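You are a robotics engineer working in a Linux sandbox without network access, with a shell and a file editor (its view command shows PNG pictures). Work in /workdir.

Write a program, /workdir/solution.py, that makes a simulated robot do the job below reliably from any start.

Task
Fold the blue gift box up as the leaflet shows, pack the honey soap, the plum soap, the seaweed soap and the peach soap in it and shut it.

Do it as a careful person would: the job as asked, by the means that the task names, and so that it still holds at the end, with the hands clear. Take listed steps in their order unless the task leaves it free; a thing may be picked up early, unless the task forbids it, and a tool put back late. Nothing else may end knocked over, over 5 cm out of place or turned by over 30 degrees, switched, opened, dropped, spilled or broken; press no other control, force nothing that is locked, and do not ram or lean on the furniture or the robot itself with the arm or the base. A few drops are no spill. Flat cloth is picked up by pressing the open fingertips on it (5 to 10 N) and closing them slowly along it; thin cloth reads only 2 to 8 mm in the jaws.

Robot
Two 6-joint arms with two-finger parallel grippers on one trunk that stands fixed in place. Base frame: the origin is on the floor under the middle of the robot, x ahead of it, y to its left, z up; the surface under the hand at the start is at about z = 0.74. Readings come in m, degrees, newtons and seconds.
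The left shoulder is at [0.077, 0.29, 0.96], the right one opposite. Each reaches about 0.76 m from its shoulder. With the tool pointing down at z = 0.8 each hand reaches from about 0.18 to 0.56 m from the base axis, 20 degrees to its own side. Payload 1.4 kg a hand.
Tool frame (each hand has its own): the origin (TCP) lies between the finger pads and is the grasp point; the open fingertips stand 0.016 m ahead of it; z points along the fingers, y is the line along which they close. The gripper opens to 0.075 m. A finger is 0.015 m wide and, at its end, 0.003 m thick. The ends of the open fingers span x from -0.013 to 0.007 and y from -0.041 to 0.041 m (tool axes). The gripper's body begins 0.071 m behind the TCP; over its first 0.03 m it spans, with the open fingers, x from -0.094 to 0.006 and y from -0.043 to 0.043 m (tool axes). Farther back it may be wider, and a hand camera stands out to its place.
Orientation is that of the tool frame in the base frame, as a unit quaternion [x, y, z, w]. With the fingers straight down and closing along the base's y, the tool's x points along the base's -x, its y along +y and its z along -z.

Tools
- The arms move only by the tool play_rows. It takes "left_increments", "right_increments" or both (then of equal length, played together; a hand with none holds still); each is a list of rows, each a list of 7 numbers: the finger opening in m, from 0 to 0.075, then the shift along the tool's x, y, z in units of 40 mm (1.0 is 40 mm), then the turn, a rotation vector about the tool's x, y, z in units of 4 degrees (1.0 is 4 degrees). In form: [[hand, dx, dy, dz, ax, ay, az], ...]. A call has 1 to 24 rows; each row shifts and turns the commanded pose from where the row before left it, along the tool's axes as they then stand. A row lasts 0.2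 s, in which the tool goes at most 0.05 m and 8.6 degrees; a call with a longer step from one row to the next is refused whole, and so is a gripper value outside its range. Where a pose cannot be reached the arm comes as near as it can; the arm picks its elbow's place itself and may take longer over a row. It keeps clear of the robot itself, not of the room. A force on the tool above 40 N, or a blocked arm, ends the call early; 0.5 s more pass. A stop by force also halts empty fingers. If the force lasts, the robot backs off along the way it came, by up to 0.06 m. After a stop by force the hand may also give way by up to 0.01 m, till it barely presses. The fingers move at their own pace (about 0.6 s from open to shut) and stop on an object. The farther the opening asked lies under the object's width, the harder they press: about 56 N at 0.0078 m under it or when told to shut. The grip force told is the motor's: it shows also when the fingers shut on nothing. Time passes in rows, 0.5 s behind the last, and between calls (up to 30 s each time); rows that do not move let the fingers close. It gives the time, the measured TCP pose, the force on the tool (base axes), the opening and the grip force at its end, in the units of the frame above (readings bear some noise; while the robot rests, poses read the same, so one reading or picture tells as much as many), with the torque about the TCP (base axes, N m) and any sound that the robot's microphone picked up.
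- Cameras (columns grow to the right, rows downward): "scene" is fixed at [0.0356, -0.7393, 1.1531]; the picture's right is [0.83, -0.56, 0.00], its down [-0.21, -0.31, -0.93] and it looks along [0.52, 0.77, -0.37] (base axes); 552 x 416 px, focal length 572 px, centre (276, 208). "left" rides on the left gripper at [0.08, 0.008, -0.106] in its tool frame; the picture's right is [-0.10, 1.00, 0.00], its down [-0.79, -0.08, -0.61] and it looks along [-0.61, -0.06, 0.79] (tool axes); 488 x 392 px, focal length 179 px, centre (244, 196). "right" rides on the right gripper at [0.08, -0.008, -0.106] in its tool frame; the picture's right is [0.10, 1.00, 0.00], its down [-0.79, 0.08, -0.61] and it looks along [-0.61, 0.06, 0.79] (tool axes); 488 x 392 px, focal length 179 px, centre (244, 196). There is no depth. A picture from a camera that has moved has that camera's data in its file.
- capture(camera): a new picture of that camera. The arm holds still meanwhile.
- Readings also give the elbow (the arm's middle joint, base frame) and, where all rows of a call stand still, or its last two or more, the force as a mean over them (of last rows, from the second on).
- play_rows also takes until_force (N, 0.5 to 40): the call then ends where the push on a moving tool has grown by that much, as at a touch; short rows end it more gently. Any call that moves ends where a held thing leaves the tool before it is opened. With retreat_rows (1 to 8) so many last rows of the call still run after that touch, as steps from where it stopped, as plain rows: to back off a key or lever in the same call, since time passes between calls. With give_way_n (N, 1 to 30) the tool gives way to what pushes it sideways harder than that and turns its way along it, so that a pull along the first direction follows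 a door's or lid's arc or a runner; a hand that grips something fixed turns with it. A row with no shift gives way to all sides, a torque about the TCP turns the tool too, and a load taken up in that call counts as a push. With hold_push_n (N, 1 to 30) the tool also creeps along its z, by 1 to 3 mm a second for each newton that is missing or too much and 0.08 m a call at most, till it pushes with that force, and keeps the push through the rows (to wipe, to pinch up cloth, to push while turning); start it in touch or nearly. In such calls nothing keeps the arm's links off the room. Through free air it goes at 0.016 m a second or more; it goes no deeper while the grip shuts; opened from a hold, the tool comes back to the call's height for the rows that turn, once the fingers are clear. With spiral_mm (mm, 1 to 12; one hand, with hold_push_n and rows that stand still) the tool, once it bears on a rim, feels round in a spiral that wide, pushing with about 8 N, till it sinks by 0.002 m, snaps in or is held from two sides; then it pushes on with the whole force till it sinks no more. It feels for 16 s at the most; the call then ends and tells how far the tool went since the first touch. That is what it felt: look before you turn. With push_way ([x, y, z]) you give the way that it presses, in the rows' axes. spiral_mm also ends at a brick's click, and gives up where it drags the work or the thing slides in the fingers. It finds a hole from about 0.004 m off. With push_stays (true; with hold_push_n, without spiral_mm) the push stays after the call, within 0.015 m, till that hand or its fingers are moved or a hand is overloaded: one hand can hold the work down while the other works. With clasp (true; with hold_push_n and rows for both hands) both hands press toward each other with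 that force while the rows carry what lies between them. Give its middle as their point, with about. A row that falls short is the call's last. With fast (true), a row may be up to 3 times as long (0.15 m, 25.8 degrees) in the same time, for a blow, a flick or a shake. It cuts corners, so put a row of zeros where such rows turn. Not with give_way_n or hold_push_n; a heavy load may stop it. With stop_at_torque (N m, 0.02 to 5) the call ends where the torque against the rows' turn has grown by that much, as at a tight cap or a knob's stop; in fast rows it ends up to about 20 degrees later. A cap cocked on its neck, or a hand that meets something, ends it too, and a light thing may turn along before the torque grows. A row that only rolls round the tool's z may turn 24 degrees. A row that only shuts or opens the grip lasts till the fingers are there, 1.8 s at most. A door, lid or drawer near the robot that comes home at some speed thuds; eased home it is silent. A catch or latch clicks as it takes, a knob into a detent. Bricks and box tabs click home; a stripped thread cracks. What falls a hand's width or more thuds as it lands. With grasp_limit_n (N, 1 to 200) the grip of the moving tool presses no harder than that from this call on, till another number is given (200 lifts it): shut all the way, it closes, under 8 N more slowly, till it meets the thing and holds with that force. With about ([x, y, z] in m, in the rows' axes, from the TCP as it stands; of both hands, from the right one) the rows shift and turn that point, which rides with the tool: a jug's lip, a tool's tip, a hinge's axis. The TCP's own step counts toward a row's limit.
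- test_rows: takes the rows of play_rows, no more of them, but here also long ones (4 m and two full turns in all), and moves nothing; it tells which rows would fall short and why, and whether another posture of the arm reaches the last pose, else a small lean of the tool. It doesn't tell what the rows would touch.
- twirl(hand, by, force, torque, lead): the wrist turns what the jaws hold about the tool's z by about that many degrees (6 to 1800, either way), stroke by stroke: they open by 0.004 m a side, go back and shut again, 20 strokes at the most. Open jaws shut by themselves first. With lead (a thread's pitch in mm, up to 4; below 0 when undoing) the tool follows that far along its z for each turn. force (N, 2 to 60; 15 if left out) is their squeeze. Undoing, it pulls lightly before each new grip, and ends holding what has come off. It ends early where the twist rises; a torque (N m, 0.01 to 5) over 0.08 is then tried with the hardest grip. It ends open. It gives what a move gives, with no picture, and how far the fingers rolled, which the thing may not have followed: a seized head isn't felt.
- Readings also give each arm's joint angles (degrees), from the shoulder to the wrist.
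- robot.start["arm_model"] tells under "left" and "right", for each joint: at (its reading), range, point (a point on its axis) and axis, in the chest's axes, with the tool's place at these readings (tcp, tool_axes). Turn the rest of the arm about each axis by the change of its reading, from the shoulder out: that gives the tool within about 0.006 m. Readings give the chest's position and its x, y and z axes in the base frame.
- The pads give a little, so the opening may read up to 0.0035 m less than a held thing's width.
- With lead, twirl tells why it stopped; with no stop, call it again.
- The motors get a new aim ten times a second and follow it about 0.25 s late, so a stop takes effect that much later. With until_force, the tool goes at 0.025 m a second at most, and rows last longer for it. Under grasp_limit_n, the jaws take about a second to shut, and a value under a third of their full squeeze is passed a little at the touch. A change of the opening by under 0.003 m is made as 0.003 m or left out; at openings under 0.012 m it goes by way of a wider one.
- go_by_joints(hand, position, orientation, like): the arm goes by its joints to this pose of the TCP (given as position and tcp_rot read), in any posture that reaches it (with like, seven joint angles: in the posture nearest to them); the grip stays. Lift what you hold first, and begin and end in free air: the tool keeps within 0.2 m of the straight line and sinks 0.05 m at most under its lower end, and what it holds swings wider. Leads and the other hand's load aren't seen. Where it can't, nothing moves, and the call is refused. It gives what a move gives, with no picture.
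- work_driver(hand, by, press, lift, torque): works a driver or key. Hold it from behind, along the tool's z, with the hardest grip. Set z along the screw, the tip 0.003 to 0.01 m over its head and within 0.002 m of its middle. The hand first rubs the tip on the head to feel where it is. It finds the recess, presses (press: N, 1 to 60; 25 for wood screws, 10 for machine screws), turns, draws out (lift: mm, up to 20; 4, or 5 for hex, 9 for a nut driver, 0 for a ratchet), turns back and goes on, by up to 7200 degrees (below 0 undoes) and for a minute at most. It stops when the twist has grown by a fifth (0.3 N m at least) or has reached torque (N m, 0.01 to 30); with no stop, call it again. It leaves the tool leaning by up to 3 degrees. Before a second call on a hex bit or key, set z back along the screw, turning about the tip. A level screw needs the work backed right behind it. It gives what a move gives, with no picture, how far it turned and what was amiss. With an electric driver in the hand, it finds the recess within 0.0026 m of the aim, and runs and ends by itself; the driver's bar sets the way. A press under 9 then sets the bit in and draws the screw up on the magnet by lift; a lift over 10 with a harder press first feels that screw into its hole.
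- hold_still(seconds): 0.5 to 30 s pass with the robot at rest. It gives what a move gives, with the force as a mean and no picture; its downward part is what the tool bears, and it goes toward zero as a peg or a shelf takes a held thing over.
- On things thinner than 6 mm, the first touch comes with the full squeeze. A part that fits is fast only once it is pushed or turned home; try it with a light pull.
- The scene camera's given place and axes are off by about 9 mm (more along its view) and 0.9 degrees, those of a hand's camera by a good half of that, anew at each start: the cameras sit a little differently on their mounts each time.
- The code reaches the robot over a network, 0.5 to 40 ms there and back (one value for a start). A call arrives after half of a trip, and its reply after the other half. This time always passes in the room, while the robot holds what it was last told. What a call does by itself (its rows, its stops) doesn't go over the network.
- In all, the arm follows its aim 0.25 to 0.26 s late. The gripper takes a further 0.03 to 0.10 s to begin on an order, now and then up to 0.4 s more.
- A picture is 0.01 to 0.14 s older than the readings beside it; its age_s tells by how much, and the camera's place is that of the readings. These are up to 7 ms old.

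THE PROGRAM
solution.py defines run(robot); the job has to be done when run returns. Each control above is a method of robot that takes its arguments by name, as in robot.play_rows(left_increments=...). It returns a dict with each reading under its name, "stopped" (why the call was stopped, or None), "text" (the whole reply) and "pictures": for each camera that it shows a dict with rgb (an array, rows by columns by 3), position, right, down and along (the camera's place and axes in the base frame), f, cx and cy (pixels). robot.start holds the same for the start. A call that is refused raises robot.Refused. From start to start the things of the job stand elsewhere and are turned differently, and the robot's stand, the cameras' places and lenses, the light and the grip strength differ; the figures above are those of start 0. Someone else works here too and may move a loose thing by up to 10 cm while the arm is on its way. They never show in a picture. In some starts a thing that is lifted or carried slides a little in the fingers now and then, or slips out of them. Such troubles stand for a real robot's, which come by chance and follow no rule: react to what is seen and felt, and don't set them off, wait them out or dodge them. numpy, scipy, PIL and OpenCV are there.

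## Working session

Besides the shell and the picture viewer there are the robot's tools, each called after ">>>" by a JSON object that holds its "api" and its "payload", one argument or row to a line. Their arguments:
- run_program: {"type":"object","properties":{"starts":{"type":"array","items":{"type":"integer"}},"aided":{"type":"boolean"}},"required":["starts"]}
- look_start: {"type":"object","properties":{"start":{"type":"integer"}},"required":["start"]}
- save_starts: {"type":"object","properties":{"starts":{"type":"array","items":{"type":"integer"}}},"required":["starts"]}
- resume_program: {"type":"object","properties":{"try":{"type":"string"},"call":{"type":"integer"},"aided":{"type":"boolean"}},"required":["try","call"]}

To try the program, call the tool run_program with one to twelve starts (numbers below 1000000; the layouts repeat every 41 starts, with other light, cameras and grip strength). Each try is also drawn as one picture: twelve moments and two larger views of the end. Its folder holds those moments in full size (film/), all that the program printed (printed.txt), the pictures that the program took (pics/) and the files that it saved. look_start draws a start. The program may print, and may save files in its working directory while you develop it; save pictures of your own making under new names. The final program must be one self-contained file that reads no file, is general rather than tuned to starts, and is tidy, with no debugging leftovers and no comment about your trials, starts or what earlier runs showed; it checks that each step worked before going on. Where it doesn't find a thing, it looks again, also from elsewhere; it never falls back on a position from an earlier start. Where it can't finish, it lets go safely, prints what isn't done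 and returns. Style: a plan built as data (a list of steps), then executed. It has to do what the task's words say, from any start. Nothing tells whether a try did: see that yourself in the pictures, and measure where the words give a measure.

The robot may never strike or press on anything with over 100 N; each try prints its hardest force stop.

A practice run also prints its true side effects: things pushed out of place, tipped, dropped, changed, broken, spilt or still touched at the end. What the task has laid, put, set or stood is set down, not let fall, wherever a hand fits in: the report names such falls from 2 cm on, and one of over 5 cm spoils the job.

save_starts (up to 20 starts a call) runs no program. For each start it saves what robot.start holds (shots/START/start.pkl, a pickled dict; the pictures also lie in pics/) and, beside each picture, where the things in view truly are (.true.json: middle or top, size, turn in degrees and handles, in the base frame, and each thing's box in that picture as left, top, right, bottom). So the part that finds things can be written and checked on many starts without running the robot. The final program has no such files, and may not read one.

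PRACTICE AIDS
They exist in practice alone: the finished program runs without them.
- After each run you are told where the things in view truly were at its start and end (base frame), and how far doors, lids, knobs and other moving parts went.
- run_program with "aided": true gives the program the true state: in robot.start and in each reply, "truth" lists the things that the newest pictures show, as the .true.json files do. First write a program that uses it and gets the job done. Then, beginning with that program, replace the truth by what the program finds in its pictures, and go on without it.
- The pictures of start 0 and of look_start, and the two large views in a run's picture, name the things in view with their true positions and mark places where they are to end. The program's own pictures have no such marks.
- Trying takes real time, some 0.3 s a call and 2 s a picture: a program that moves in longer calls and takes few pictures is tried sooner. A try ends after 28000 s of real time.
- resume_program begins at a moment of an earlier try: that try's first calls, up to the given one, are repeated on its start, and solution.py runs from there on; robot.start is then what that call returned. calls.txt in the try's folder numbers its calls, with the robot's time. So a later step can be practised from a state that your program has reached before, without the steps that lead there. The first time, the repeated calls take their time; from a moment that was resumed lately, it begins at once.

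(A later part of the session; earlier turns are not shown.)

```bash
cd /workdir && sed -n 420,816p dev/steps.py
```

```text
def fold_back(job):
    hand = 'right'

    def arc(points, force, step=0.012):
        job.move(hand, [swing(job, hand, vec(DEPTH, 0.072, 0), -FORWARD, a, r, lean(50, np.interp(a, (10, 70), (5, -6))), 0, force)
                        for a, r in points], step=step)

    job.move(hand, [job.way(hand, p, lean(50, 5)) for p in ((0.11, 0.2, 0.09), (0.135, 0.17, 0.015), (0.135, 0.13, 0.012))])
    arc(((20, 0.08), (40, 0.078), (60, 0.076), (80, 0.07), (95, 0.06), (110, 0.052), (122, 0.048), (135, 0.046)), 3)
    arc([(a, 0.05) for a in (120, 108)], 0)
    bear(job, 'left', 2)
    arc([(a, 0.055) for a in range(95, 49, -15)], 0)
    job.move(hand, job.way(hand, (0.1, 0.2, 0.07), lean(50, 0)))
    back_off(job, 'left', 0.06, 0.03)
    park(job, *HANDS)
    job.look({'back': (70, 20, 100), 'lid': (-8, -15, 50), 'front': (job.sight['front'], 20, 90), 'right wing': (job.sight['right wing'], 0, 90)})
    job.expect('back', 50, 95)


def fold_front(job):
    hand, crease = 'right', vec(-DEPTH, 0.05, 0)

    def edge(a):
        return job.way(hand, crease + 0.06 * vec(-cos(a), 0, sin(a)) + vec(-0.003, 0, -0.014), lean(27, 13, 90), push=1.5 * FORWARD)

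    def face(a, force=0):
        return swing(job, hand, crease, FORWARD, a, 0.048, lean(27, np.interp(a, (90, 130), (13, 8)), 90), 0, force)

    park(job, hand)
    press(job, 'left', (0.04, 0.064), lean(33, 5, 90), 20)
    job.move(hand, [job.way(hand, p, lean(27, 13, 90)) for p in ((-0.11, 0.1, 0.1), (-0.128, 0.05, 0.07), (-0.125, 0.05, 0.018))])
    job.move(hand, [edge(a) for a in (35, 55, 70)] + [face(a, 3) for a in (85, 100, 115, 130)] + [face(145, 6), face(160, 14)], step=0.012)
    job.move(hand, face(172, 24), step=0.012)
    job.move(hand, [face(a) for a in (150, 130, 115)], step=0.012, newton=5)
    bear(job, 'left', 3)
    job.move(hand, [face(a) for a in range(100, 69, -15)], step=0.012)
    job.move(hand, [job.way(hand, p, lean(27, 13, 90)) for p in ((-0.085, 0.05, 0.05), (-0.1, 0.09, 0.09))])
    back_off(job, 'left', 0.04, 0.07)
    park(job, *HANDS)
    job.look({'front': (90, 40, 120), 'left front ear': (-39, -70, 20), 'right front ear': (-39, -70, 20), 'back': (job.sight['back'],)})
    job.expect('front', 78, 105)


def wall_axes(wall, angle):
    """A long wall's crease, the way up it, and its inward normal."""
    s = 1 if wall == 'back' else -1
    return s * DEPTH * FORWARD, s * cos(angle) * FORWARD + sin(angle) * UP, -s * sin(angle) * FORWARD + cos(angle) * UP


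def on_front(job, hand, angle, grip=0.0, back=0.0, force=0):
    crease, up, _ = wall_axes('front', angle)
    R = lean(42, 90 - angle, 90)
    return job.way(hand, crease - 0.054 * INWARD + 0.044 * up - back * R[:, 2], R, grip, vec(0, 0, 0), -force * up)


def hold_front(job, hand):
    angle = job.sight['front']
    job.move(hand, [on_front(job, hand, angle, 0.035, back) for back in (0.09, 0.05)])
    job.move(hand, on_front(job, hand, angle, 0.035), step=0.012)
    job.pinch(hand, on_front(job, hand, angle), 15)
    job.move(hand, on_front(job, hand, angle, force=8))


def release(job, hand):
    now = job.rig.way[hand].but(push=(0, 0, 0))
    job.move(hand, [now] + [now.but(grip=0.025)] * 2, newton=6)
    back_off(job, hand, 0.06, 0.02)
    park(job, hand)
    job.look()


EAR_LEANS = {'front': ((30, 90, 170), (32, 32, 30), (23, 10, -6), (90, 90, 90)),
             'back': ((0, 60, 120, 170), (51, 48, 30, 28), (-3, 17, 25, 30), (0, 10, 30, 35))}


def fold_ear(job, hand, wall):
    holder, ear = OTHER[hand], '%s %s ear' % (hand, wall)
    rest, (knots, *turns) = job.sight[wall], EAR_LEANS[wall]

    def slant(a):
        return np.interp(a, (-30, -8), (89, 77)) if wall == 'front' else np.interp(a, (100, 176), (rest, 42))

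    def at(a, force=0):
        crease, up, normal = wall_axes(wall, slant(a))
        crease = crease - 0.0935 * INWARD + np.interp(a, (-50, 0), (0.034, 0.026)) * up
        radius = 0.031 / cos(a) if a < 30 else 0.036
        return swing(job, hand, crease, INWARD, a, radius, lean(*(np.interp(a, knots, t) for t in turns)), 0, force, normal=normal)

    first = -58 if wall == 'front' else -27
    start = at(first)
    above = 0.055 * UP if wall == 'front' else -0.05 * start.R[:, 2]
    job.move(hand, [start.but(above + 0.02 * UP), start.but(above), start])
    sweep = [a for a in (-45, -30, -19, -8, *range(15, 136, 20)) if a > first]
    ways = {hand: [at(a, 1) for a in sweep]}
    if wall == 'front':
        ways[holder] = [on_front(job, holder, slant(a), force=8) for a in sweep]
    job.rig.move(ways, step=0.01)
    job.move(hand, [at(a, 1.4) for a in (150, 165, 176)], step=0.01)
    job.move(hand, [at(a) for a in range(150, 74, -15)], step=0.015)
    back_off(job, hand, 0.06, 0.05)
    if wall == 'front':
        job.move(holder, on_front(job, holder, 90, force=8), turn=5)
    park(job, hand)
    job.look({wall: (89,) if wall == 'front' else (min(rest, 50), 20, 90), 'lid': (job.sight['lid'],), ear: (90, -60, 130)})
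    job.expect(ear, 72, 125)


def lid_hinge(wall):
    return vec(DEPTH + WALL * cos(wall), 0, WALL * sin(wall))


def hold_ear(job, hand):
    """Takes a back ear and draws the back wall upright by it."""
    rest = job.sight['back']

    def at(wall, grip=0.0, back=0.0, push=(0, 0, 0), out=0):
        crease, up, normal = wall_axes('back', wall)
        R = lean(out, wall - rest - 3 + 250 * back)
        return job.way(hand, crease - 0.0935 * INWARD + 0.04 * up + 0.034 * normal - back * R[:, 2], R, grip, vec(0, 0, 0), push)

    job.move(hand, [at(rest, 0.035, back) for back in (0.08, 0.045)])
    job.move(hand, at(rest, 0.035), step=0.012)
    job.pinch(hand, at(rest), 45)
    job.move(hand, [at(a, push=(-1, 0, -2)) for a in np.linspace(rest, 92, 6)] + [at(92, push=(-1, 0, -13), out=-3)], step=0.008, turn=5)
    job.look({'back': (90, 40, 110), 'lid': (job.sight['lid'],), hand + ' back ear': (90,)})
    job.expect('back', 82, 102)


def flatten_wing(job, hand):
    rest, wing = job.sight['back'] + job.sight['lid'], hand + ' wing'

    def at(a, lid, force=0):
        slope, normal = vec(cos(lid), 0, sin(lid)), vec(-sin(lid), 0, cos(lid))
        R = lean(np.interp(a, (-50, 0), (42, 35)), np.interp(a, (-50, 0), (35, 25)), 60)
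        return swing(job, hand, lid_hinge(90) - 0.0878 * INWARD + 0.064 * slope, INWARD, a, 0.032, R, 0, -force, normal=normal)

    start = at(job.sight[wing] + 45, rest)
    job.move(hand, [start.but(-0.05 * start.R[:, 2] + 0.02 * UP), start])
    job.move(hand, [at(job.sight[wing], rest), at(0, rest - 8, 0.5), at(-25, rest - 16, 0.5), at(-48, rest - 24, 0.5)], step=0.01)
    job.move(hand, [at(-20, rest - 12), at(20, rest)], step=0.015)
    park(job, hand)
    job.look({'lid': (job.sight['lid'], -15, 40), wing: (-15, -50, 70)})
    job.expect(wing, -50, 8)


def roll_side(job, hand):
    """Lifts a side wall from below, and curls its inner wall over the ears with the opening fingers."""
    crease, R = vec(-0.012, WIDTH, 0), lean(52, 10)

    def jaws(fold, part=1.0):
        low, pitch, x = (np.interp(fold, (50, 120), v) for v in ((0.044, 0.026), (25, 36), (-0.012, 0.005)))
        y, z = 0.004 + 0.042 * sin(fold), 0.062 + 0.042 * cos(fold) - low
        grip = part * math.hypot(y, z)
        return job.way(hand, (x, WIDTH + 0.002, low), lean(math.degrees(math.atan2(z, y)), pitch), grip,
                       vec(0.002, grip / 2, 0.016), INWARD - np.interp(fold, (50, 90), (0, 2)) * UP)

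    job.move(hand, [job.way(hand, (-0.012, y, z), R) for y, z in ((0.2, 0.12), (0.24, 0.09), (0.24, 0.02), (0.235, 0.009))], step=0.02)
    job.move(hand, [job.way(hand, (-0.012, y, 0.008), R, push=1.5 * INWARD) for y in (0.19, 0.15)]
             + [swing(job, hand, crease, INWARD, a, 0.044, lean(np.interp(a, (20, 80), (52, 70)), 10 + a / 6), 0, 1.3)
                for a in (15, 35, 55, 75, 86)], step=0.012)
    job.move(hand, [jaws(28, part) for part in np.linspace(0.1, 1, 8)], grasp_limit_n=45)
    job.move(hand, [jaws(a) for a in range(32, 113, 4)])
    job.look({hand + ' outer': (88,), hand + ' top': (17,), hand + ' inner': (108,)}, moved=0.005)


def on_ridge(job, hand, out, force, grip, gap=0.003, lift=0.0):
    """The palm on a side wall's ridge, that far from the outer finger."""
    return job.way(hand, (-0.026, WIDTH - 0.0025, 0.064 + lift), rx(-out) @ lean(0, 47), grip, vec(0.007, grip / 2 - gap, -0.06),
                   force * (sin(max(out, 0) / 2) * INWARD - UP))


def meet_ridge(job, hand):
    job.move(hand, [on_ridge(job, hand, 24, force, 0.052, 0.026, lift) for force, lift in ((0, 0.006), (5, 0))], step=0.005, turn=4)


def seat_side(job, hand):
    """Bears on the wall's ridge, closes the wall, and eases its foot over the slots till the tabs click."""
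    def palm(*args):
        return on_ridge(job, hand, *args)

    job.rig.clicks = 0
    job.move(hand, [palm(24 - k, 22, 0.052 - 0.003 * k, 0.026) for k in range(7)], grasp_limit_n=25)
    job.move(hand, [palm(18, 0, 0.034, 0.026, 0.004), palm(8, 0, 0.024, 0.011, 0.005), palm(0, 0, 0.013, 0.006, 0.005)]
             + [palm(0, 0, 0, 0, 0.005)] * 4, newton=5, turn=4)
    for force in (23, 26, 20, 28, 23, 28):
        job.move(hand, [palm(0, 3, 0.012), palm(0, force, 0.012)])
        for out in (-6, -10, -14, -9, -4, 2):
            job.move(hand, palm(out, force, 0.012), turn=0.5)
            if job.rig.clicks >= 2:
                job.move(hand, [palm(out, 3, 0.012), palm(0, 3, 0.012)], newton=5, turn=4)
                for fold in ('outer', 'top', 'inner', 'front ear', 'back ear'):
                    job.sight[hand + ' ' + fold] = 90
                return
        job.move(hand, [palm(0, 0, 0.012, 0.003, 0.003)] + [palm(0, 0, 0, 0, 0.003)] * 3, newton=5)
    raise Trouble('the %s wall did not click' % hand)


def hold_side(job, hand):
    job.move(hand, [on_ridge(job, hand, 0, force, 0, 0) for force in (3, 3, 3, 12)], grasp_limit_n=20, newton=5)


# Packing
def find_soap(job, name):
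    """Looks along both sides till the soap shows. Returns the hand for it, where the soaps lie there and the view."""
    hands = HANDS if list(SOAPS).index(name) % 2 == 0 else HANDS[::-1]
    for shift in ((0, 0, 0), (0.06, 0.08, 0), (-0.06, 0.03, 0.03)):
        for hand in hands:
            view = view_side(job, hand, shift)
            soaps = soaps_beside(view, hand)
            if name in soaps:
                return hand, soaps, view
    raise Trouble('the %s soap is not to be seen' % name)


def pack(job, name):
    for _ in range(6):
        hand, soaps, view = find_soap(job, name)
        slot = (max if hand == 'left' else min)(job.slots)
        puts = [job.way(hand, (0.001, slot * SIDE[hand], CARD + 0.004), lean(out, 0, 90), at=PAD) for out in (5, 15, 25, -5, -15)]
        room, take, put = best_grip(job, hand, name, soaps, puts)
        if room < 4:
            set_aside(job, hand, name, view, needed_ground(job, False))
        elif pick(job, hand, name, soaps[name], view, take) and stow(job, hand, name, put, vec(0.001, slot, CARD + 0.009)):
            job.slots.remove(slot)
            return
    raise Trouble('the %s soap could not be packed' % name)


def stow(job, hand, name, put, goal):
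    """Carries a soap over the box's side, sees how it sits in the fingers and sets its middle down at goal."""
    gates = [job.way(hand, (x, y, 0.09), lean(10, 0, 75), at=PAD) for x, y in ((-0.01, 0.25), (-0.015, 0.12))]
    job.move(hand, [*gates, put.but(0.075 * UP)], step=0.025)
    if not holds_soap(job, hand):
        job.move(hand, gates[::-1])
        return False
    view = job.look(moved=0.005)[CAMERAS.index(hand)]
    origin, axes = job.sight.pose()
    p, R = job.rig.pose(hand)[:2]

    def held(x):
        return p + R @ (x[0], 0, x[1]), R @ ry(x[2]) @ put.R.T @ axes

    _, quality, x = SoapFinder([view], name).refine(held, PAD[[0, 2, 1]] - (0, 0.005, 0), (0.003, 0.003, 6))
    middle = vec(x[0], 0, x[1]) if quality > 0.3 else PAD - (0, 0, 0.005)
    put = Way(origin + axes @ goal, axes @ ry(-4) @ axes.T @ put.R, at=middle)
    follow(job, hand, [put.but(0.05 * UP), put.but(0.024 * UP)])
    set_down(job, hand, job.rig.way[hand].but(-0.024 * UP), 0.064)
    job.move(hand, [gate.but(grip=0.064) for gate in gates[::-1]])
    return True


# Shutting
def lid_axes(lid):
    """The lid's crease, the way up the lid and its inward normal."""
    return vec(DEPTH, 0, WALL), vec(-sin(lid), 0, cos(lid)), vec(-cos(lid), 0, -sin(lid))


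def on_tuck(job, hand, lid, tuck, grip=0.0, back=0.0, force=0):
    crease, up, _ = lid_axes(lid)
    along = lid_axes(lid + tuck)[1]
    z, x = cos(32) * INWARD - sin(32) * along, -sin(32) * INWARD - cos(32) * along
    p = crease + 0.11 * up + 0.017 * along - 0.066 * INWARD + back * -INWARD
    return job.way(hand, p, np.array([x, np.cross(z, x), z]).T, grip, push=-force * up)


def hold_tuck(job, hand):
    """Takes the tuck from the side and bears down along the lid, so that the box stays where it is."""
    park(job, *HANDS)
    job.look({'lid': (job.sight['lid'], -15, 40), 'tuck': (job.sight['tuck'],)})
    lid, tuck = job.sight['lid'] + 3, job.sight['tuck']
    grip = np.interp(tuck, (10, 45), (0.06, 0.03))
    job.move(hand, [on_tuck(job, hand, lid, tuck, grip, back) for back in (0.08, 0.04)])
    job.move(hand, on_tuck(job, hand, lid, tuck, grip), step=0.015)
    job.pinch(hand, on_tuck(job, hand, lid, tuck), 40)
    job.move(hand, [on_tuck(job, hand, lid, tuck, force=4), on_tuck(job, hand, -3, 0, force=5), on_tuck(job, hand, -3, 0, force=8)], turn=5)
    job.look({'lid': (-3, -15, 40), 'tuck': (0,)})


def fold_tuck(job, hand):
    job.move(hand, [on_tuck(job, hand, lid, a, force=5) for lid, a in ((-4, 20), (-7, 40), (-10, 60), (-14, 80), (-15, 98))])
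    job.move(hand, [on_tuck(job, hand, lid, a, force=3) for lid, a in ((-8, 75), (2, 45))])
    job.sight['tuck'] = 45


def fold_wing(job, hand):
    crease, up, normal = lid_axes(job.sight['lid'])

    def edge(a, radius):
        return radius * (sin(a) * normal - cos(a) * INWARD)

    def at(a, force=0, gap=0.0):
        reach = edge(a, 0.031) if a > 45 else edge(a, 0.046) - edge(45, 0.015)
        onto = edge(max(a, 45) + 90, 1)
        R = rz(-np.interp(a, (45, 110, 170), (45, 68, 55))) @ lean(0, np.interp(a, (45, 110), (58, 70)))
        return job.way(hand, crease + 0.054 * up - 0.0878 * INWARD + reach - (0.004 + gap) * onto, R, push=force * onto)

    start = at(-14, gap=0.008)
    aside = start.but(sideways(job, hand, 0.035))
    job.move(hand, [aside.but(-0.06 * start.R[:, 2]), aside, start], step=0.02)
    job.move(hand, [at(a, 1.2 * (a > 0)) for a in (-5, 10, 25, 45, 60)] + [at(a, 1.6) for a in (80, 100, 120, 140)], step=0.01)
    job.move(hand, [at(160, 2.5), at(178, 4.5)], step=0.01)
    job.move(hand, [at(a) for a in (150, 125, 100, 75)] + [at(60, gap=0.02)], step=0.015)
    back_off(job, hand, 0.06, 0.02)
    job.look({'lid': (job.sight['lid'],), hand + ' wing': (89, -30, 120)})
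    job.expect(hand + ' wing', 76, 110)


def sideways(job, hand, by):
    return job.sight.pose()[1] @ (0, SIDE[hand] * by, 0)


def free_tuck(job, hand):
    now = job.rig.way[hand].but(push=(0, 0, 0))
    job.move(hand, [now] + [now.but(grip=0.022)] * 3 + [now.but(sideways(job, hand, 0.05) - 0.04 * now.R[:, 2], grip=0.022)], newton=6)


def shut_lid(job, hand):
    """The front finger folds the tuck, the jaws take lid and tuck as a wedge and lead it in, the rear finger presses home."""
    park(job, *HANDS)
    job.look({'lid': (0, -15, 40), 'tuck': (45, 0, 100)})
    job.expect('tuck', 28, 100)
    rest, wedge = job.sight['lid'], 0.041

    def astride(lid, tuck, grip, down=0.0, press=0.0):
        crease, up, normal = lid_axes(lid)
        _, along, inward = lid_axes(lid + tuck)
        p = crease + 0.11 * up + 0.036 * along - CARD * inward - 0.015 * INWARD
        return job.way(hand, p, lean(28, max(2, lid - 28), 90), grip, vec(0.002, -grip / 2, 0.016), press * normal - down * up)

    def on_top(lid, pitch, grip, press=0.0, lift=0.0):
        crease, up, normal = lid_axes(lid)
        p = crease + 0.076 * up - CARD * normal - 0.015 * INWARD + lift * UP
        return job.way(hand, p, lean(28, pitch, 90), grip, vec(0.002, grip / 2, 0.016), press * normal)

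    start = astride(rest, 30, 0.05)
    path = [start.but(sideways(job, hand, 0.13) + (-0.02, 0, 0.02)), start]
    job.move(hand, path, grasp_limit_n=200)
    for stage in (((rest, 55, 0.05, 0.5), (rest + 2, 78, 0.05, 2), (8, 100, 0.05, 2.8), (17, 110, 0.047, 2.8, 0.6), (25, 114, 0.044, 2.8, 0.8),
                   (28, 115, wedge, 2.8, 0.9)), ((33, 115, wedge, 2, 1), (40, 115, wedge, 1.2, 1)),
                  ((48, 115, wedge, 0.8, 1), (56, 115, wedge, 0.8, 1)), ((63, 115, wedge, 0.6, 1), (70, 115, wedge, 0.6, 1))):
        path += [astride(*a) for a in stage]
        follow(job, hand, path[-len(stage):], most=0.012, step=0.007)
        if (job.rig.point(hand) - path[-1].p)[2] > 0.009:
            job.move(hand, path[-2::-1], step=0.012)
            raise Trouble('the lid catches on the box')
    job.move(hand, [on_top(71, pitch, grip, 2) for pitch, grip in ((32, wedge), (22, 0.045), (12, 0.05), (8, 0.06))], step=0.005, turn=4)
    job.move(hand, [on_top(80, 8, 0.06, 2), on_top(90, 14, 0.06, 3), on_top(90, 14, 0.06, 5)], step=0.005)
    job.move(hand, [on_top(90, 14, 0.06), on_top(90, 14, 0.06, lift=0.08)], step=0.01)
    park(job, hand)
    job.look({'lid': (88, 0, 93), 'tuck': (90,)})
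    job.expect('lid', 83, 97)


PLAN = [
    ('find the blank', survey),
    ('make room on the left', make_room, 'left'),
    ('make room on the right', make_room, 'right'),
    ('slide the blank into place', slide),
    ('lift the right inner wall', pry_side, 'right'),
    ('lift the left inner wall', pry_side, 'left'),
    ('lift the right wing', pry_wing),
    ('lift the back wall', raise_back),
    ('lift the front wall', pinch_front),
    ('fold the back wall up', fold_back),
    ('slide the box into place', slide, False),
    ('fold the front wall up', fold_front),
    ('hold the front wall', hold_front, 'left'),
    ('fold the right front ear in', fold_ear, 'right', 'front'),
    ('fold the right back ear in', fold_ear, 'right', 'back'),
    ('change hands', hold_front, 'right'),
    ('let go', release, 'left'),
    ('fold the left front ear in', fold_ear, 'left', 'front'),
    ('fold the left back ear in', fold_ear, 'left', 'back'),
    ('hold the back wall upright', hold_ear, 'left'),
    ('let go', release, 'right'),
    ('flatten the right wing', flatten_wing, 'right'),
    ('roll the right wall', roll_side, 'right'),
    ('bear on the right wall', meet_ridge, 'right'),
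    ('lock the right wall', seat_side, 'right'),
    ('hold the right wall', hold_side, 'right'),
    ('let go', release, 'left'),
    ('roll the left wall', roll_side, 'left'),
    ('bear on the left wall', meet_ridge, 'left'),
    ('let go', release, 'right'),
    ('lock the left wall', seat_side, 'left'),
    ('let go', release, 'left'),
    *(('pack the %s soap' % name, pack, name) for name in SOAPS),
    ('hold the tuck', hold_tuck, 'right'),
    ('fold the left wing', fold_wing, 'left'),
    ('let go', free_tuck, 'right'),
    ('hold the tuck', hold_tuck, 'left'),
    ('fold the right wing', fold_wing, 'right'),
    ('fold the tuck', fold_tuck, 'left'),
    ('let go', free_tuck, 'left'),
    ('shut the lid', shut_lid, 'right'),
]
```

```bash
cd /workdir && cat dev/devtail.py dev/mk.py dev/model.py; cat dev/S; cat dev/L
```

```text
# ---------------------------------------------------------------- development only
import builtins, pickle, base64, traceback, sys, time
np.set_printoptions(precision=4, suppress=True, linewidth=200)
_LOG = open('log.txt', 'w')
def print(*a, **k): builtins.print(*a, file=_LOG, flush=True)
def fold_name(k): return k.replace(' wall top', ' top').replace(' wall', '').replace('lid wing', 'wing').replace('lid tuck', 'tuck').replace('tuck flap', 'tuck')
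def short(k): return {'back': 'B', 'front': 'F', 'lid': 'L', 'tuck': 'T'}.get(k) or ''.join(w[0] for w in k.split())
class Proxy:
    def __init__(s, r, n): s._r = r; s.n = n; s.start = r.start; s.Refused = r.Refused; s.T = {}; s.note(r.start)
    def note(s, rep):
        for t in rep.get('truth', []) or []: s.T[fold_name(t['name'].replace('blue gift ', '').replace('box ', ''))] = {**t, 'n': s.n}
        for l in rep['text'].split('\n'):
            if not l.startswith(('t:', 'left_', 'right_', 'chest', 'taken', 'left joints allow', 'right joints allow', 'every row')): print('   NOTE', s.n, l[:150])
    def __getattr__(s, k):
        def call(**a):
            rep = getattr(s._r, k)(**a); s.n += 1; s.note(rep); return rep
        return call
def truth_folds(r, fresh=3): return {k: t['now'] for k, t in r.T.items() if 'now' in t and t['n'] > r.n - fresh}
def plain(o):
    if isinstance(o, Way): return ('Way', plain(vars(o)))
    if isinstance(o, dict): return {k: plain(v) for k, v in o.items()}
    if isinstance(o, np.ndarray): return ('arr', o.tolist())
    if isinstance(o, (list, tuple)): return (type(o).__name__, [plain(v) for v in o])
    if isinstance(o, np.generic): return o.item()
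    return o
def unplain(o):
    if isinstance(o, dict): return {k: unplain(v) for k, v in o.items()}
    if isinstance(o, tuple): return Way(**unplain(o[1])) if o[0] == 'Way' else np.array(o[1]) if o[0] == 'arr' else {'list': list, 'tuple': tuple}[o[0]](unplain(v) for v in o[1])
    return o
def caller():
    f = sys._getframe(2)
    while f.f_code.co_name in ('move', 'arc', 'clicked', '<genexpr>', 'pinch', 'logged_move', 'logged_look'): f = f.f_back
    return '%s:%d' % (f.f_code.co_name, f.f_lineno)
def readings(rep): return {a: b for a, b in rep.items() if a not in ('pictures', 'truth', 'arm_model', 'text')}
def instrument(job, r):
    rig, move, look, view = job.rig, job.rig.move, job.look, job.view; rec = dict(views={}, looks=[], model=r.start['arm_model'])
    def save(): pickle.dump(plain(rec), open('looks.pkl', 'wb'))
    def logged_move(ways, **k):
        n = max(len(w) if isinstance(w, list) else 1 for w in ways.values())
        if job.k in WATCH and SPLIT and n > 1 and not all(isinstance(w, list) and w[0] is w[-1] for w in ways.values()):
            for i in range(n): logged_move({h: w[min(i, len(w) - 1)] if isinstance(w, list) else w for h, w in ways.items()}, **k)
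            return
        try: move(ways, **k)
        finally:
            who, seen = caller(), ''
            if job.k in WATCH and r.T:
                old = truth_folds(r, 999); cams = (CAM or 'scene').split(','); [r.capture(camera=c) for c in cams]; b = r.T['box']
                seen = ' '.join('%s=%.1f' % (short(a), v) for a, v in truth_folds(r, len(cams)).items() if abs(v - old.get(a, 0)) > 0.7) + ' box %s %s %s' % (b['centre'][:2], b['yaw'] + 90, b['tilt'] or '')
            print('  m#%d' % r.n, who, *['%s %s e%s F%s g%.1f/%.0f' % (h[0], (job.local(rig.way[h].p) * 1000).round().astype(int), ((rig.point(h) - rig.way[h].p) * 1000).round().astype(int), rig.push(h).round().astype(int), rig.opening(h) * 1000, rig.last[h + '_gripper_force']) for h in ways], seen)
    def logged_view(camera):
        v = view(camera); pic = rig.last['pictures'][camera]; cv2.imwrite('v%d.png' % r.n, pic['rgb'][..., ::-1], [cv2.IMWRITE_PNG_COMPRESSION, 1])
        rec['views'][r.n] = dict(camera=camera, last=readings(rig.last), pic={k: x for k, x in pic.items() if k != 'rgb'}, errors=dict(job.sight.errors), T=dict(r.T), k=job.k); return v
    def logged_look(folds=(), **k):
        S = job.sight; before = S.box.copy(); t0 = time.process_time(); views = None
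        try: views = look(folds, **k); return views
        finally:
            T = truth_folds(r); rec['looks'].append(dict(n=r.n, k=job.k, who=caller(), before=before, after=S.box.copy(), folds=dict(folds), options=k, truth=T, box=r.T.get('box'))); save()
            bad = {a: v for a, v in T.items() if a in FOLDS and abs(S[a] - v) > 5}; e = ''
            if r.T:
                b = r.T['box']; d = S.box[:3] - (*b['centre'][:2], b['yaw'] + 90); d[2] = wrap(d[2]); e = '%s%s' % ((d * (1000, 1000, 1)).round(1), ' TILT %s' % b['tilt'] if b['tilt'] else '')
            c = S.support(views).sum(1) if views else (1, 0)
            print('  L#%d t%.0f' % (r.n, rig.last['t']), caller(), '(%.0f %.0f %.1f)' % (*S.box[:2] * 1000, wrap(S.box[2])), e, 'q%.2f/%d' % (c[1] / max(c[0], 1), c[0]), *['%s=%.0f' % (short(a), S[a]) for a in dict(folds)], *['!%s %.0f/%.0f' % (short(a), S[a], v) for a, v in bad.items()])
            if HELP:
                for a, v in bad.items():
                    if abs(S[a] - v) > 9: S[a] = v
    rig.move, job.look, job.view = logged_move, logged_look, logged_view
    return save
def run(robot):
    st = unplain(pickle.loads(base64.b64decode(STATE))) if STATE else None
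    r = Proxy(robot, st['n'] if st else 0)
    if st: r.start = {**st['last'], 'arm_model': st['model'], 'pictures': {}}; r.T = st['T']
    job = Job(r); g = job.rig; states = {}; first = 0
    if st:
        g.told, g.way, g.q = st['rig']; g.wanted = {h: (*g.told[h], float(g.way[h].grip)) for h in HANDS}; vars(job).update(st['job']); vars(job.sight).update(st['sight']); first = [p[0] for p in PLAN].index(st['name']) if FIRST is None and [p[0] for p in PLAN].count(st['name']) == 1 else st['k'] if FIRST is None else FIRST
        for h in HANDS: g.arm[h].errors = job.sight.errors[h][6:]
    save = instrument(job, r)
    for k, (name, action, *args) in enumerate(PLAN + [('end', None)]):
        if k < first: continue
        job.k = k
        states[k] = plain(dict(n=r.n, k=k, name=name, last={**readings(g.last), 'text': ''}, model=r.start['arm_model'], T=r.T, rig=(g.told, g.way, g.q), sight=vars(job.sight), job={a: b for a, b in vars(job).items() if a not in ('rig', 'sight', 'look', 'view')}))
        pickle.dump(states, open('states.pkl', 'wb')); save()
        if k >= STOP or action is None: print('DONE', k, 't%.0f' % g.last['t']); break
        print('STEP', k, name, '#%d' % r.n)
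        try: action(job, *args)
        except Exception as e:
            print('FAILED', repr(e), ''.join(traceback.format_exc().splitlines(True)[1:-1]) if not isinstance(e, Trouble) else [(f.name, f.lineno) for f in traceback.extract_tb(e.__traceback__)[1:-1]][:2])
            if not isinstance(e, Trouble): return
            for c in CAMERAS: job.view(c)
            print('  END', ' '.join('%s=%.0f' % (short(a), v) for a, v in truth_folds(r).items() if abs(v) > 1), r.T and [r.T['box'][a] for a in ('centre', 'yaw', 'tilt')]); save(); return
        if action is survey: print('  far %.3f' % job.far, *[job.sight.errors[h][6:].round(1) for h in HANDS])
        if action is pack and r.T:
            t, b = r.T[args[0] + ' soap'], r.T['box']; print('  soap', ((vec(*t['centre']) - vec(*b['centre'][:2], BOARD)) @ rz(b['yaw'] + 90) * 1000).round(), wrap(2 * (t['yaw'] - b['yaw'] - 90)) / 2, t['tilt'])
"""mk.py [try step] [stop=N] [first=N] [watch=a,b|a-b] [help=0]: builds the development solution.py"""
import sys, glob, pickle, base64, os
a = [x for x in sys.argv[1:] if '=' not in x]; kw = dict(x.split('=') for x in sys.argv[1:] if '=' in x)
state = ''
if a:
    d = sorted(glob.glob('/workdir/runs/*'))[-1] if a[0] == 'last' else sorted(glob.glob('/workdir/runs/%s*' % a[0]))[0]
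    st = pickle.load(open(d + '/states.pkl', 'rb'))[int(a[1])]; state = base64.b64encode(pickle.dumps(st)).decode()
    print('resume', os.path.basename(d), 'call', st['n'])
parts = kw.get('parts', 'core,model,vision,steps').split(',')
watch = [k for w in kw.get('watch', '').split(',') if w for k in range(int(w.split('-')[0]), int(w.split('-')[-1]) + 1)]
src = ''.join(open('/workdir/dev/%s.py' % p).read() for p in parts + ['devtail']) + '\nSTATE = %r\nSTOP = %s\nFIRST = %s\nWATCH = %s\nHELP = %s\nSPLIT = %s\nCAM = %r\n' % (state, kw.get('stop', 99), kw.get('first'), watch, kw.get('help', 1), kw.get('split', 0), kw.get('cam'))
compile(src, 's', 'exec'); open('/workdir/solution.py', 'w').write(src)

# The box. Its frame: origin under the middle of the base, x toward the lid, y along the creases of the long walls.
CARD = 0.002
DEPTH, WIDTH, WALL = 0.056, 0.096, 0.06
MIRROR = np.diag([1.0, -1.0, 1.0])
EAR = [(0.057, 0.0935), (0.057, 0.142), (0.062, 0.147), (0.098, 0.147), (0.114, 0.116), (0.115, 0.0935)]


def both_sides(half):
    return half + [(x, -y) for x, y in reversed(half)]


def make_panels():
    """name: (parent, a point of its crease, the way from the crease into the panel, outline), all as the blank lies flat."""
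    panels = {
        'base': (None, (0, 0), (1, 0), both_sides([(-0.056, 0.096), (0.056, 0.096)])),
        'front': ('base', (-0.056, 0), (-1, 0), both_sides([(-0.1156, 0.0935), (-0.056, 0.0935)])),
        'back': ('base', (0.056, 0), (1, 0), both_sides([(0.056, 0.0935), (0.116, 0.0935)])),
        'lid': ('back', (0.116, 0), (1, 0), both_sides([(0.116, 0.0878), (0.2257, 0.0878)])),
        'tuck': ('lid', (0.2257, 0), (1, 0), both_sides([(0.2257, 0.0805), (0.259, 0.0805), (0.273, 0.0745), (0.279, 0.0605)])),
    }
    for side, s in SIDE.items():
        for name, parent, y, outline in (
                ('outer', 'base', 0.096, [(-0.056, 0.096), (-0.056, 0.156), (0.056, 0.156), (0.056, 0.096)]),
                ('top', side + ' outer', 0.156, [(-0.056, 0.156), (-0.056, 0.1606), (0.056, 0.1606), (0.056, 0.156)]),
                ('inner', side + ' top', 0.1606, [(-0.053, 0.1606), (-0.053, 0.2195), (0.053, 0.2195), (0.053, 0.1606)]),
                ('front ear', 'front', 0.0935, [(-x, y) for x, y in EAR]),
                ('back ear', 'back', 0.0935, EAR),
                ('wing', 'lid', 0.0878, [(0.117, 0.0878), (0.122, 0.101), (0.13, 0.114), (0.145, 0.129), (0.165, 0.141), (0.2, 0.141), (0.2235, 0.0878)])):
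            panels[side + ' ' + name] = (parent, (0, s * y), (0, s), [(a, s * b) for a, b in outline])
    return panels


PANELS = make_panels()


def panel_frames(folds):
    """Where each panel stands in the box's frame, as (R, t), with the creases folded by these angles."""
    frames = {}
    for name, (parent, crease, outward, _) in PANELS.items():
        if parent is None:
            frames[name] = np.eye(3), np.zeros(3)
            continue
        R, t = frames[parent]
        point, turn = vec(*crease, CARD / 2), rot((outward[1], -outward[0], 0), folds.get(name, 0))
        frames[name] = R @ turn, t + R @ (point - turn @ point)
    return frames

#!/usr/bin/env python
"""S run: one compact line of key results per try, then its anomalies"""
import sys,glob,re
for d in sorted(glob.glob('/workdir/runs/%s*'%sys.argv[1])):
    L=open(d+'/log.txt').read().split('\n'); out=[]; odd=[]; k=0
    for l in L:
        if l.startswith('STEP'): k=int(l.split()[1]); out.append([k,0,''])
        elif l.startswith('  L#'):
            out[-1][1]+=1; t=l.split(' q')[1].split(' !'); out[-1][2]=','.join(t[0].split()[1:]).replace('=','')
            for b in t[1:]:
                n,v=b.split()[0],b.split()[1].split('/')
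                if abs(float(v[0])-float(v[1]))>9: odd.append('%d:%s'%(k,b.replace(' ','')))
            if float(t[0][:4])<.72: odd.append('%d:q%s'%(k,t[0][:4]))
            if 'TILT' in l: odd.append('%d:TILT%s'%(k,l.split('TILT ')[1].split()[0]))
        elif 'NOTE' in l and 'click' not in l and 'held thing' not in l: odd.append('%d:%s'%(k,l.strip()[5:90]))
        elif 'NOTE' in l and 'click' in l: out[-1][2]+='c'*l.count('click')
        elif l.startswith('  soap'): out[-1][2]=re.sub(r'\s+',',',l[7:].replace('.]',']').replace('. ',' ').replace('[ ','['))
        elif l.startswith(('FAILED','DONE','  END','RETRY')): odd.append('\n    %d:%s'%(k,l.strip()[:230]))
    print('==',d.split('/')[-1],' '.join('%d%s:%s'%(k,'x%d'%n if n>1 else '',v) for k,n,v in out if (v or n>1)))
    print('   ',' '.join(dict.fromkeys(odd)))
#!/bin/bash
# L run [pattern to drop]: the log without the moves; L run a b: all lines of steps a..b
for d in /workdir/runs/$1*; do echo "== $(basename $d)"
if [ -z "$2" ]; then grep -v '^  m#' $d/log.txt | cut -c1-170
else awk -v a=$2 -v b=${3:-$2} '/^STEP/{k=$2} k>=a&&k<=b' $d/log.txt | cut -c1-190; fi; done
```

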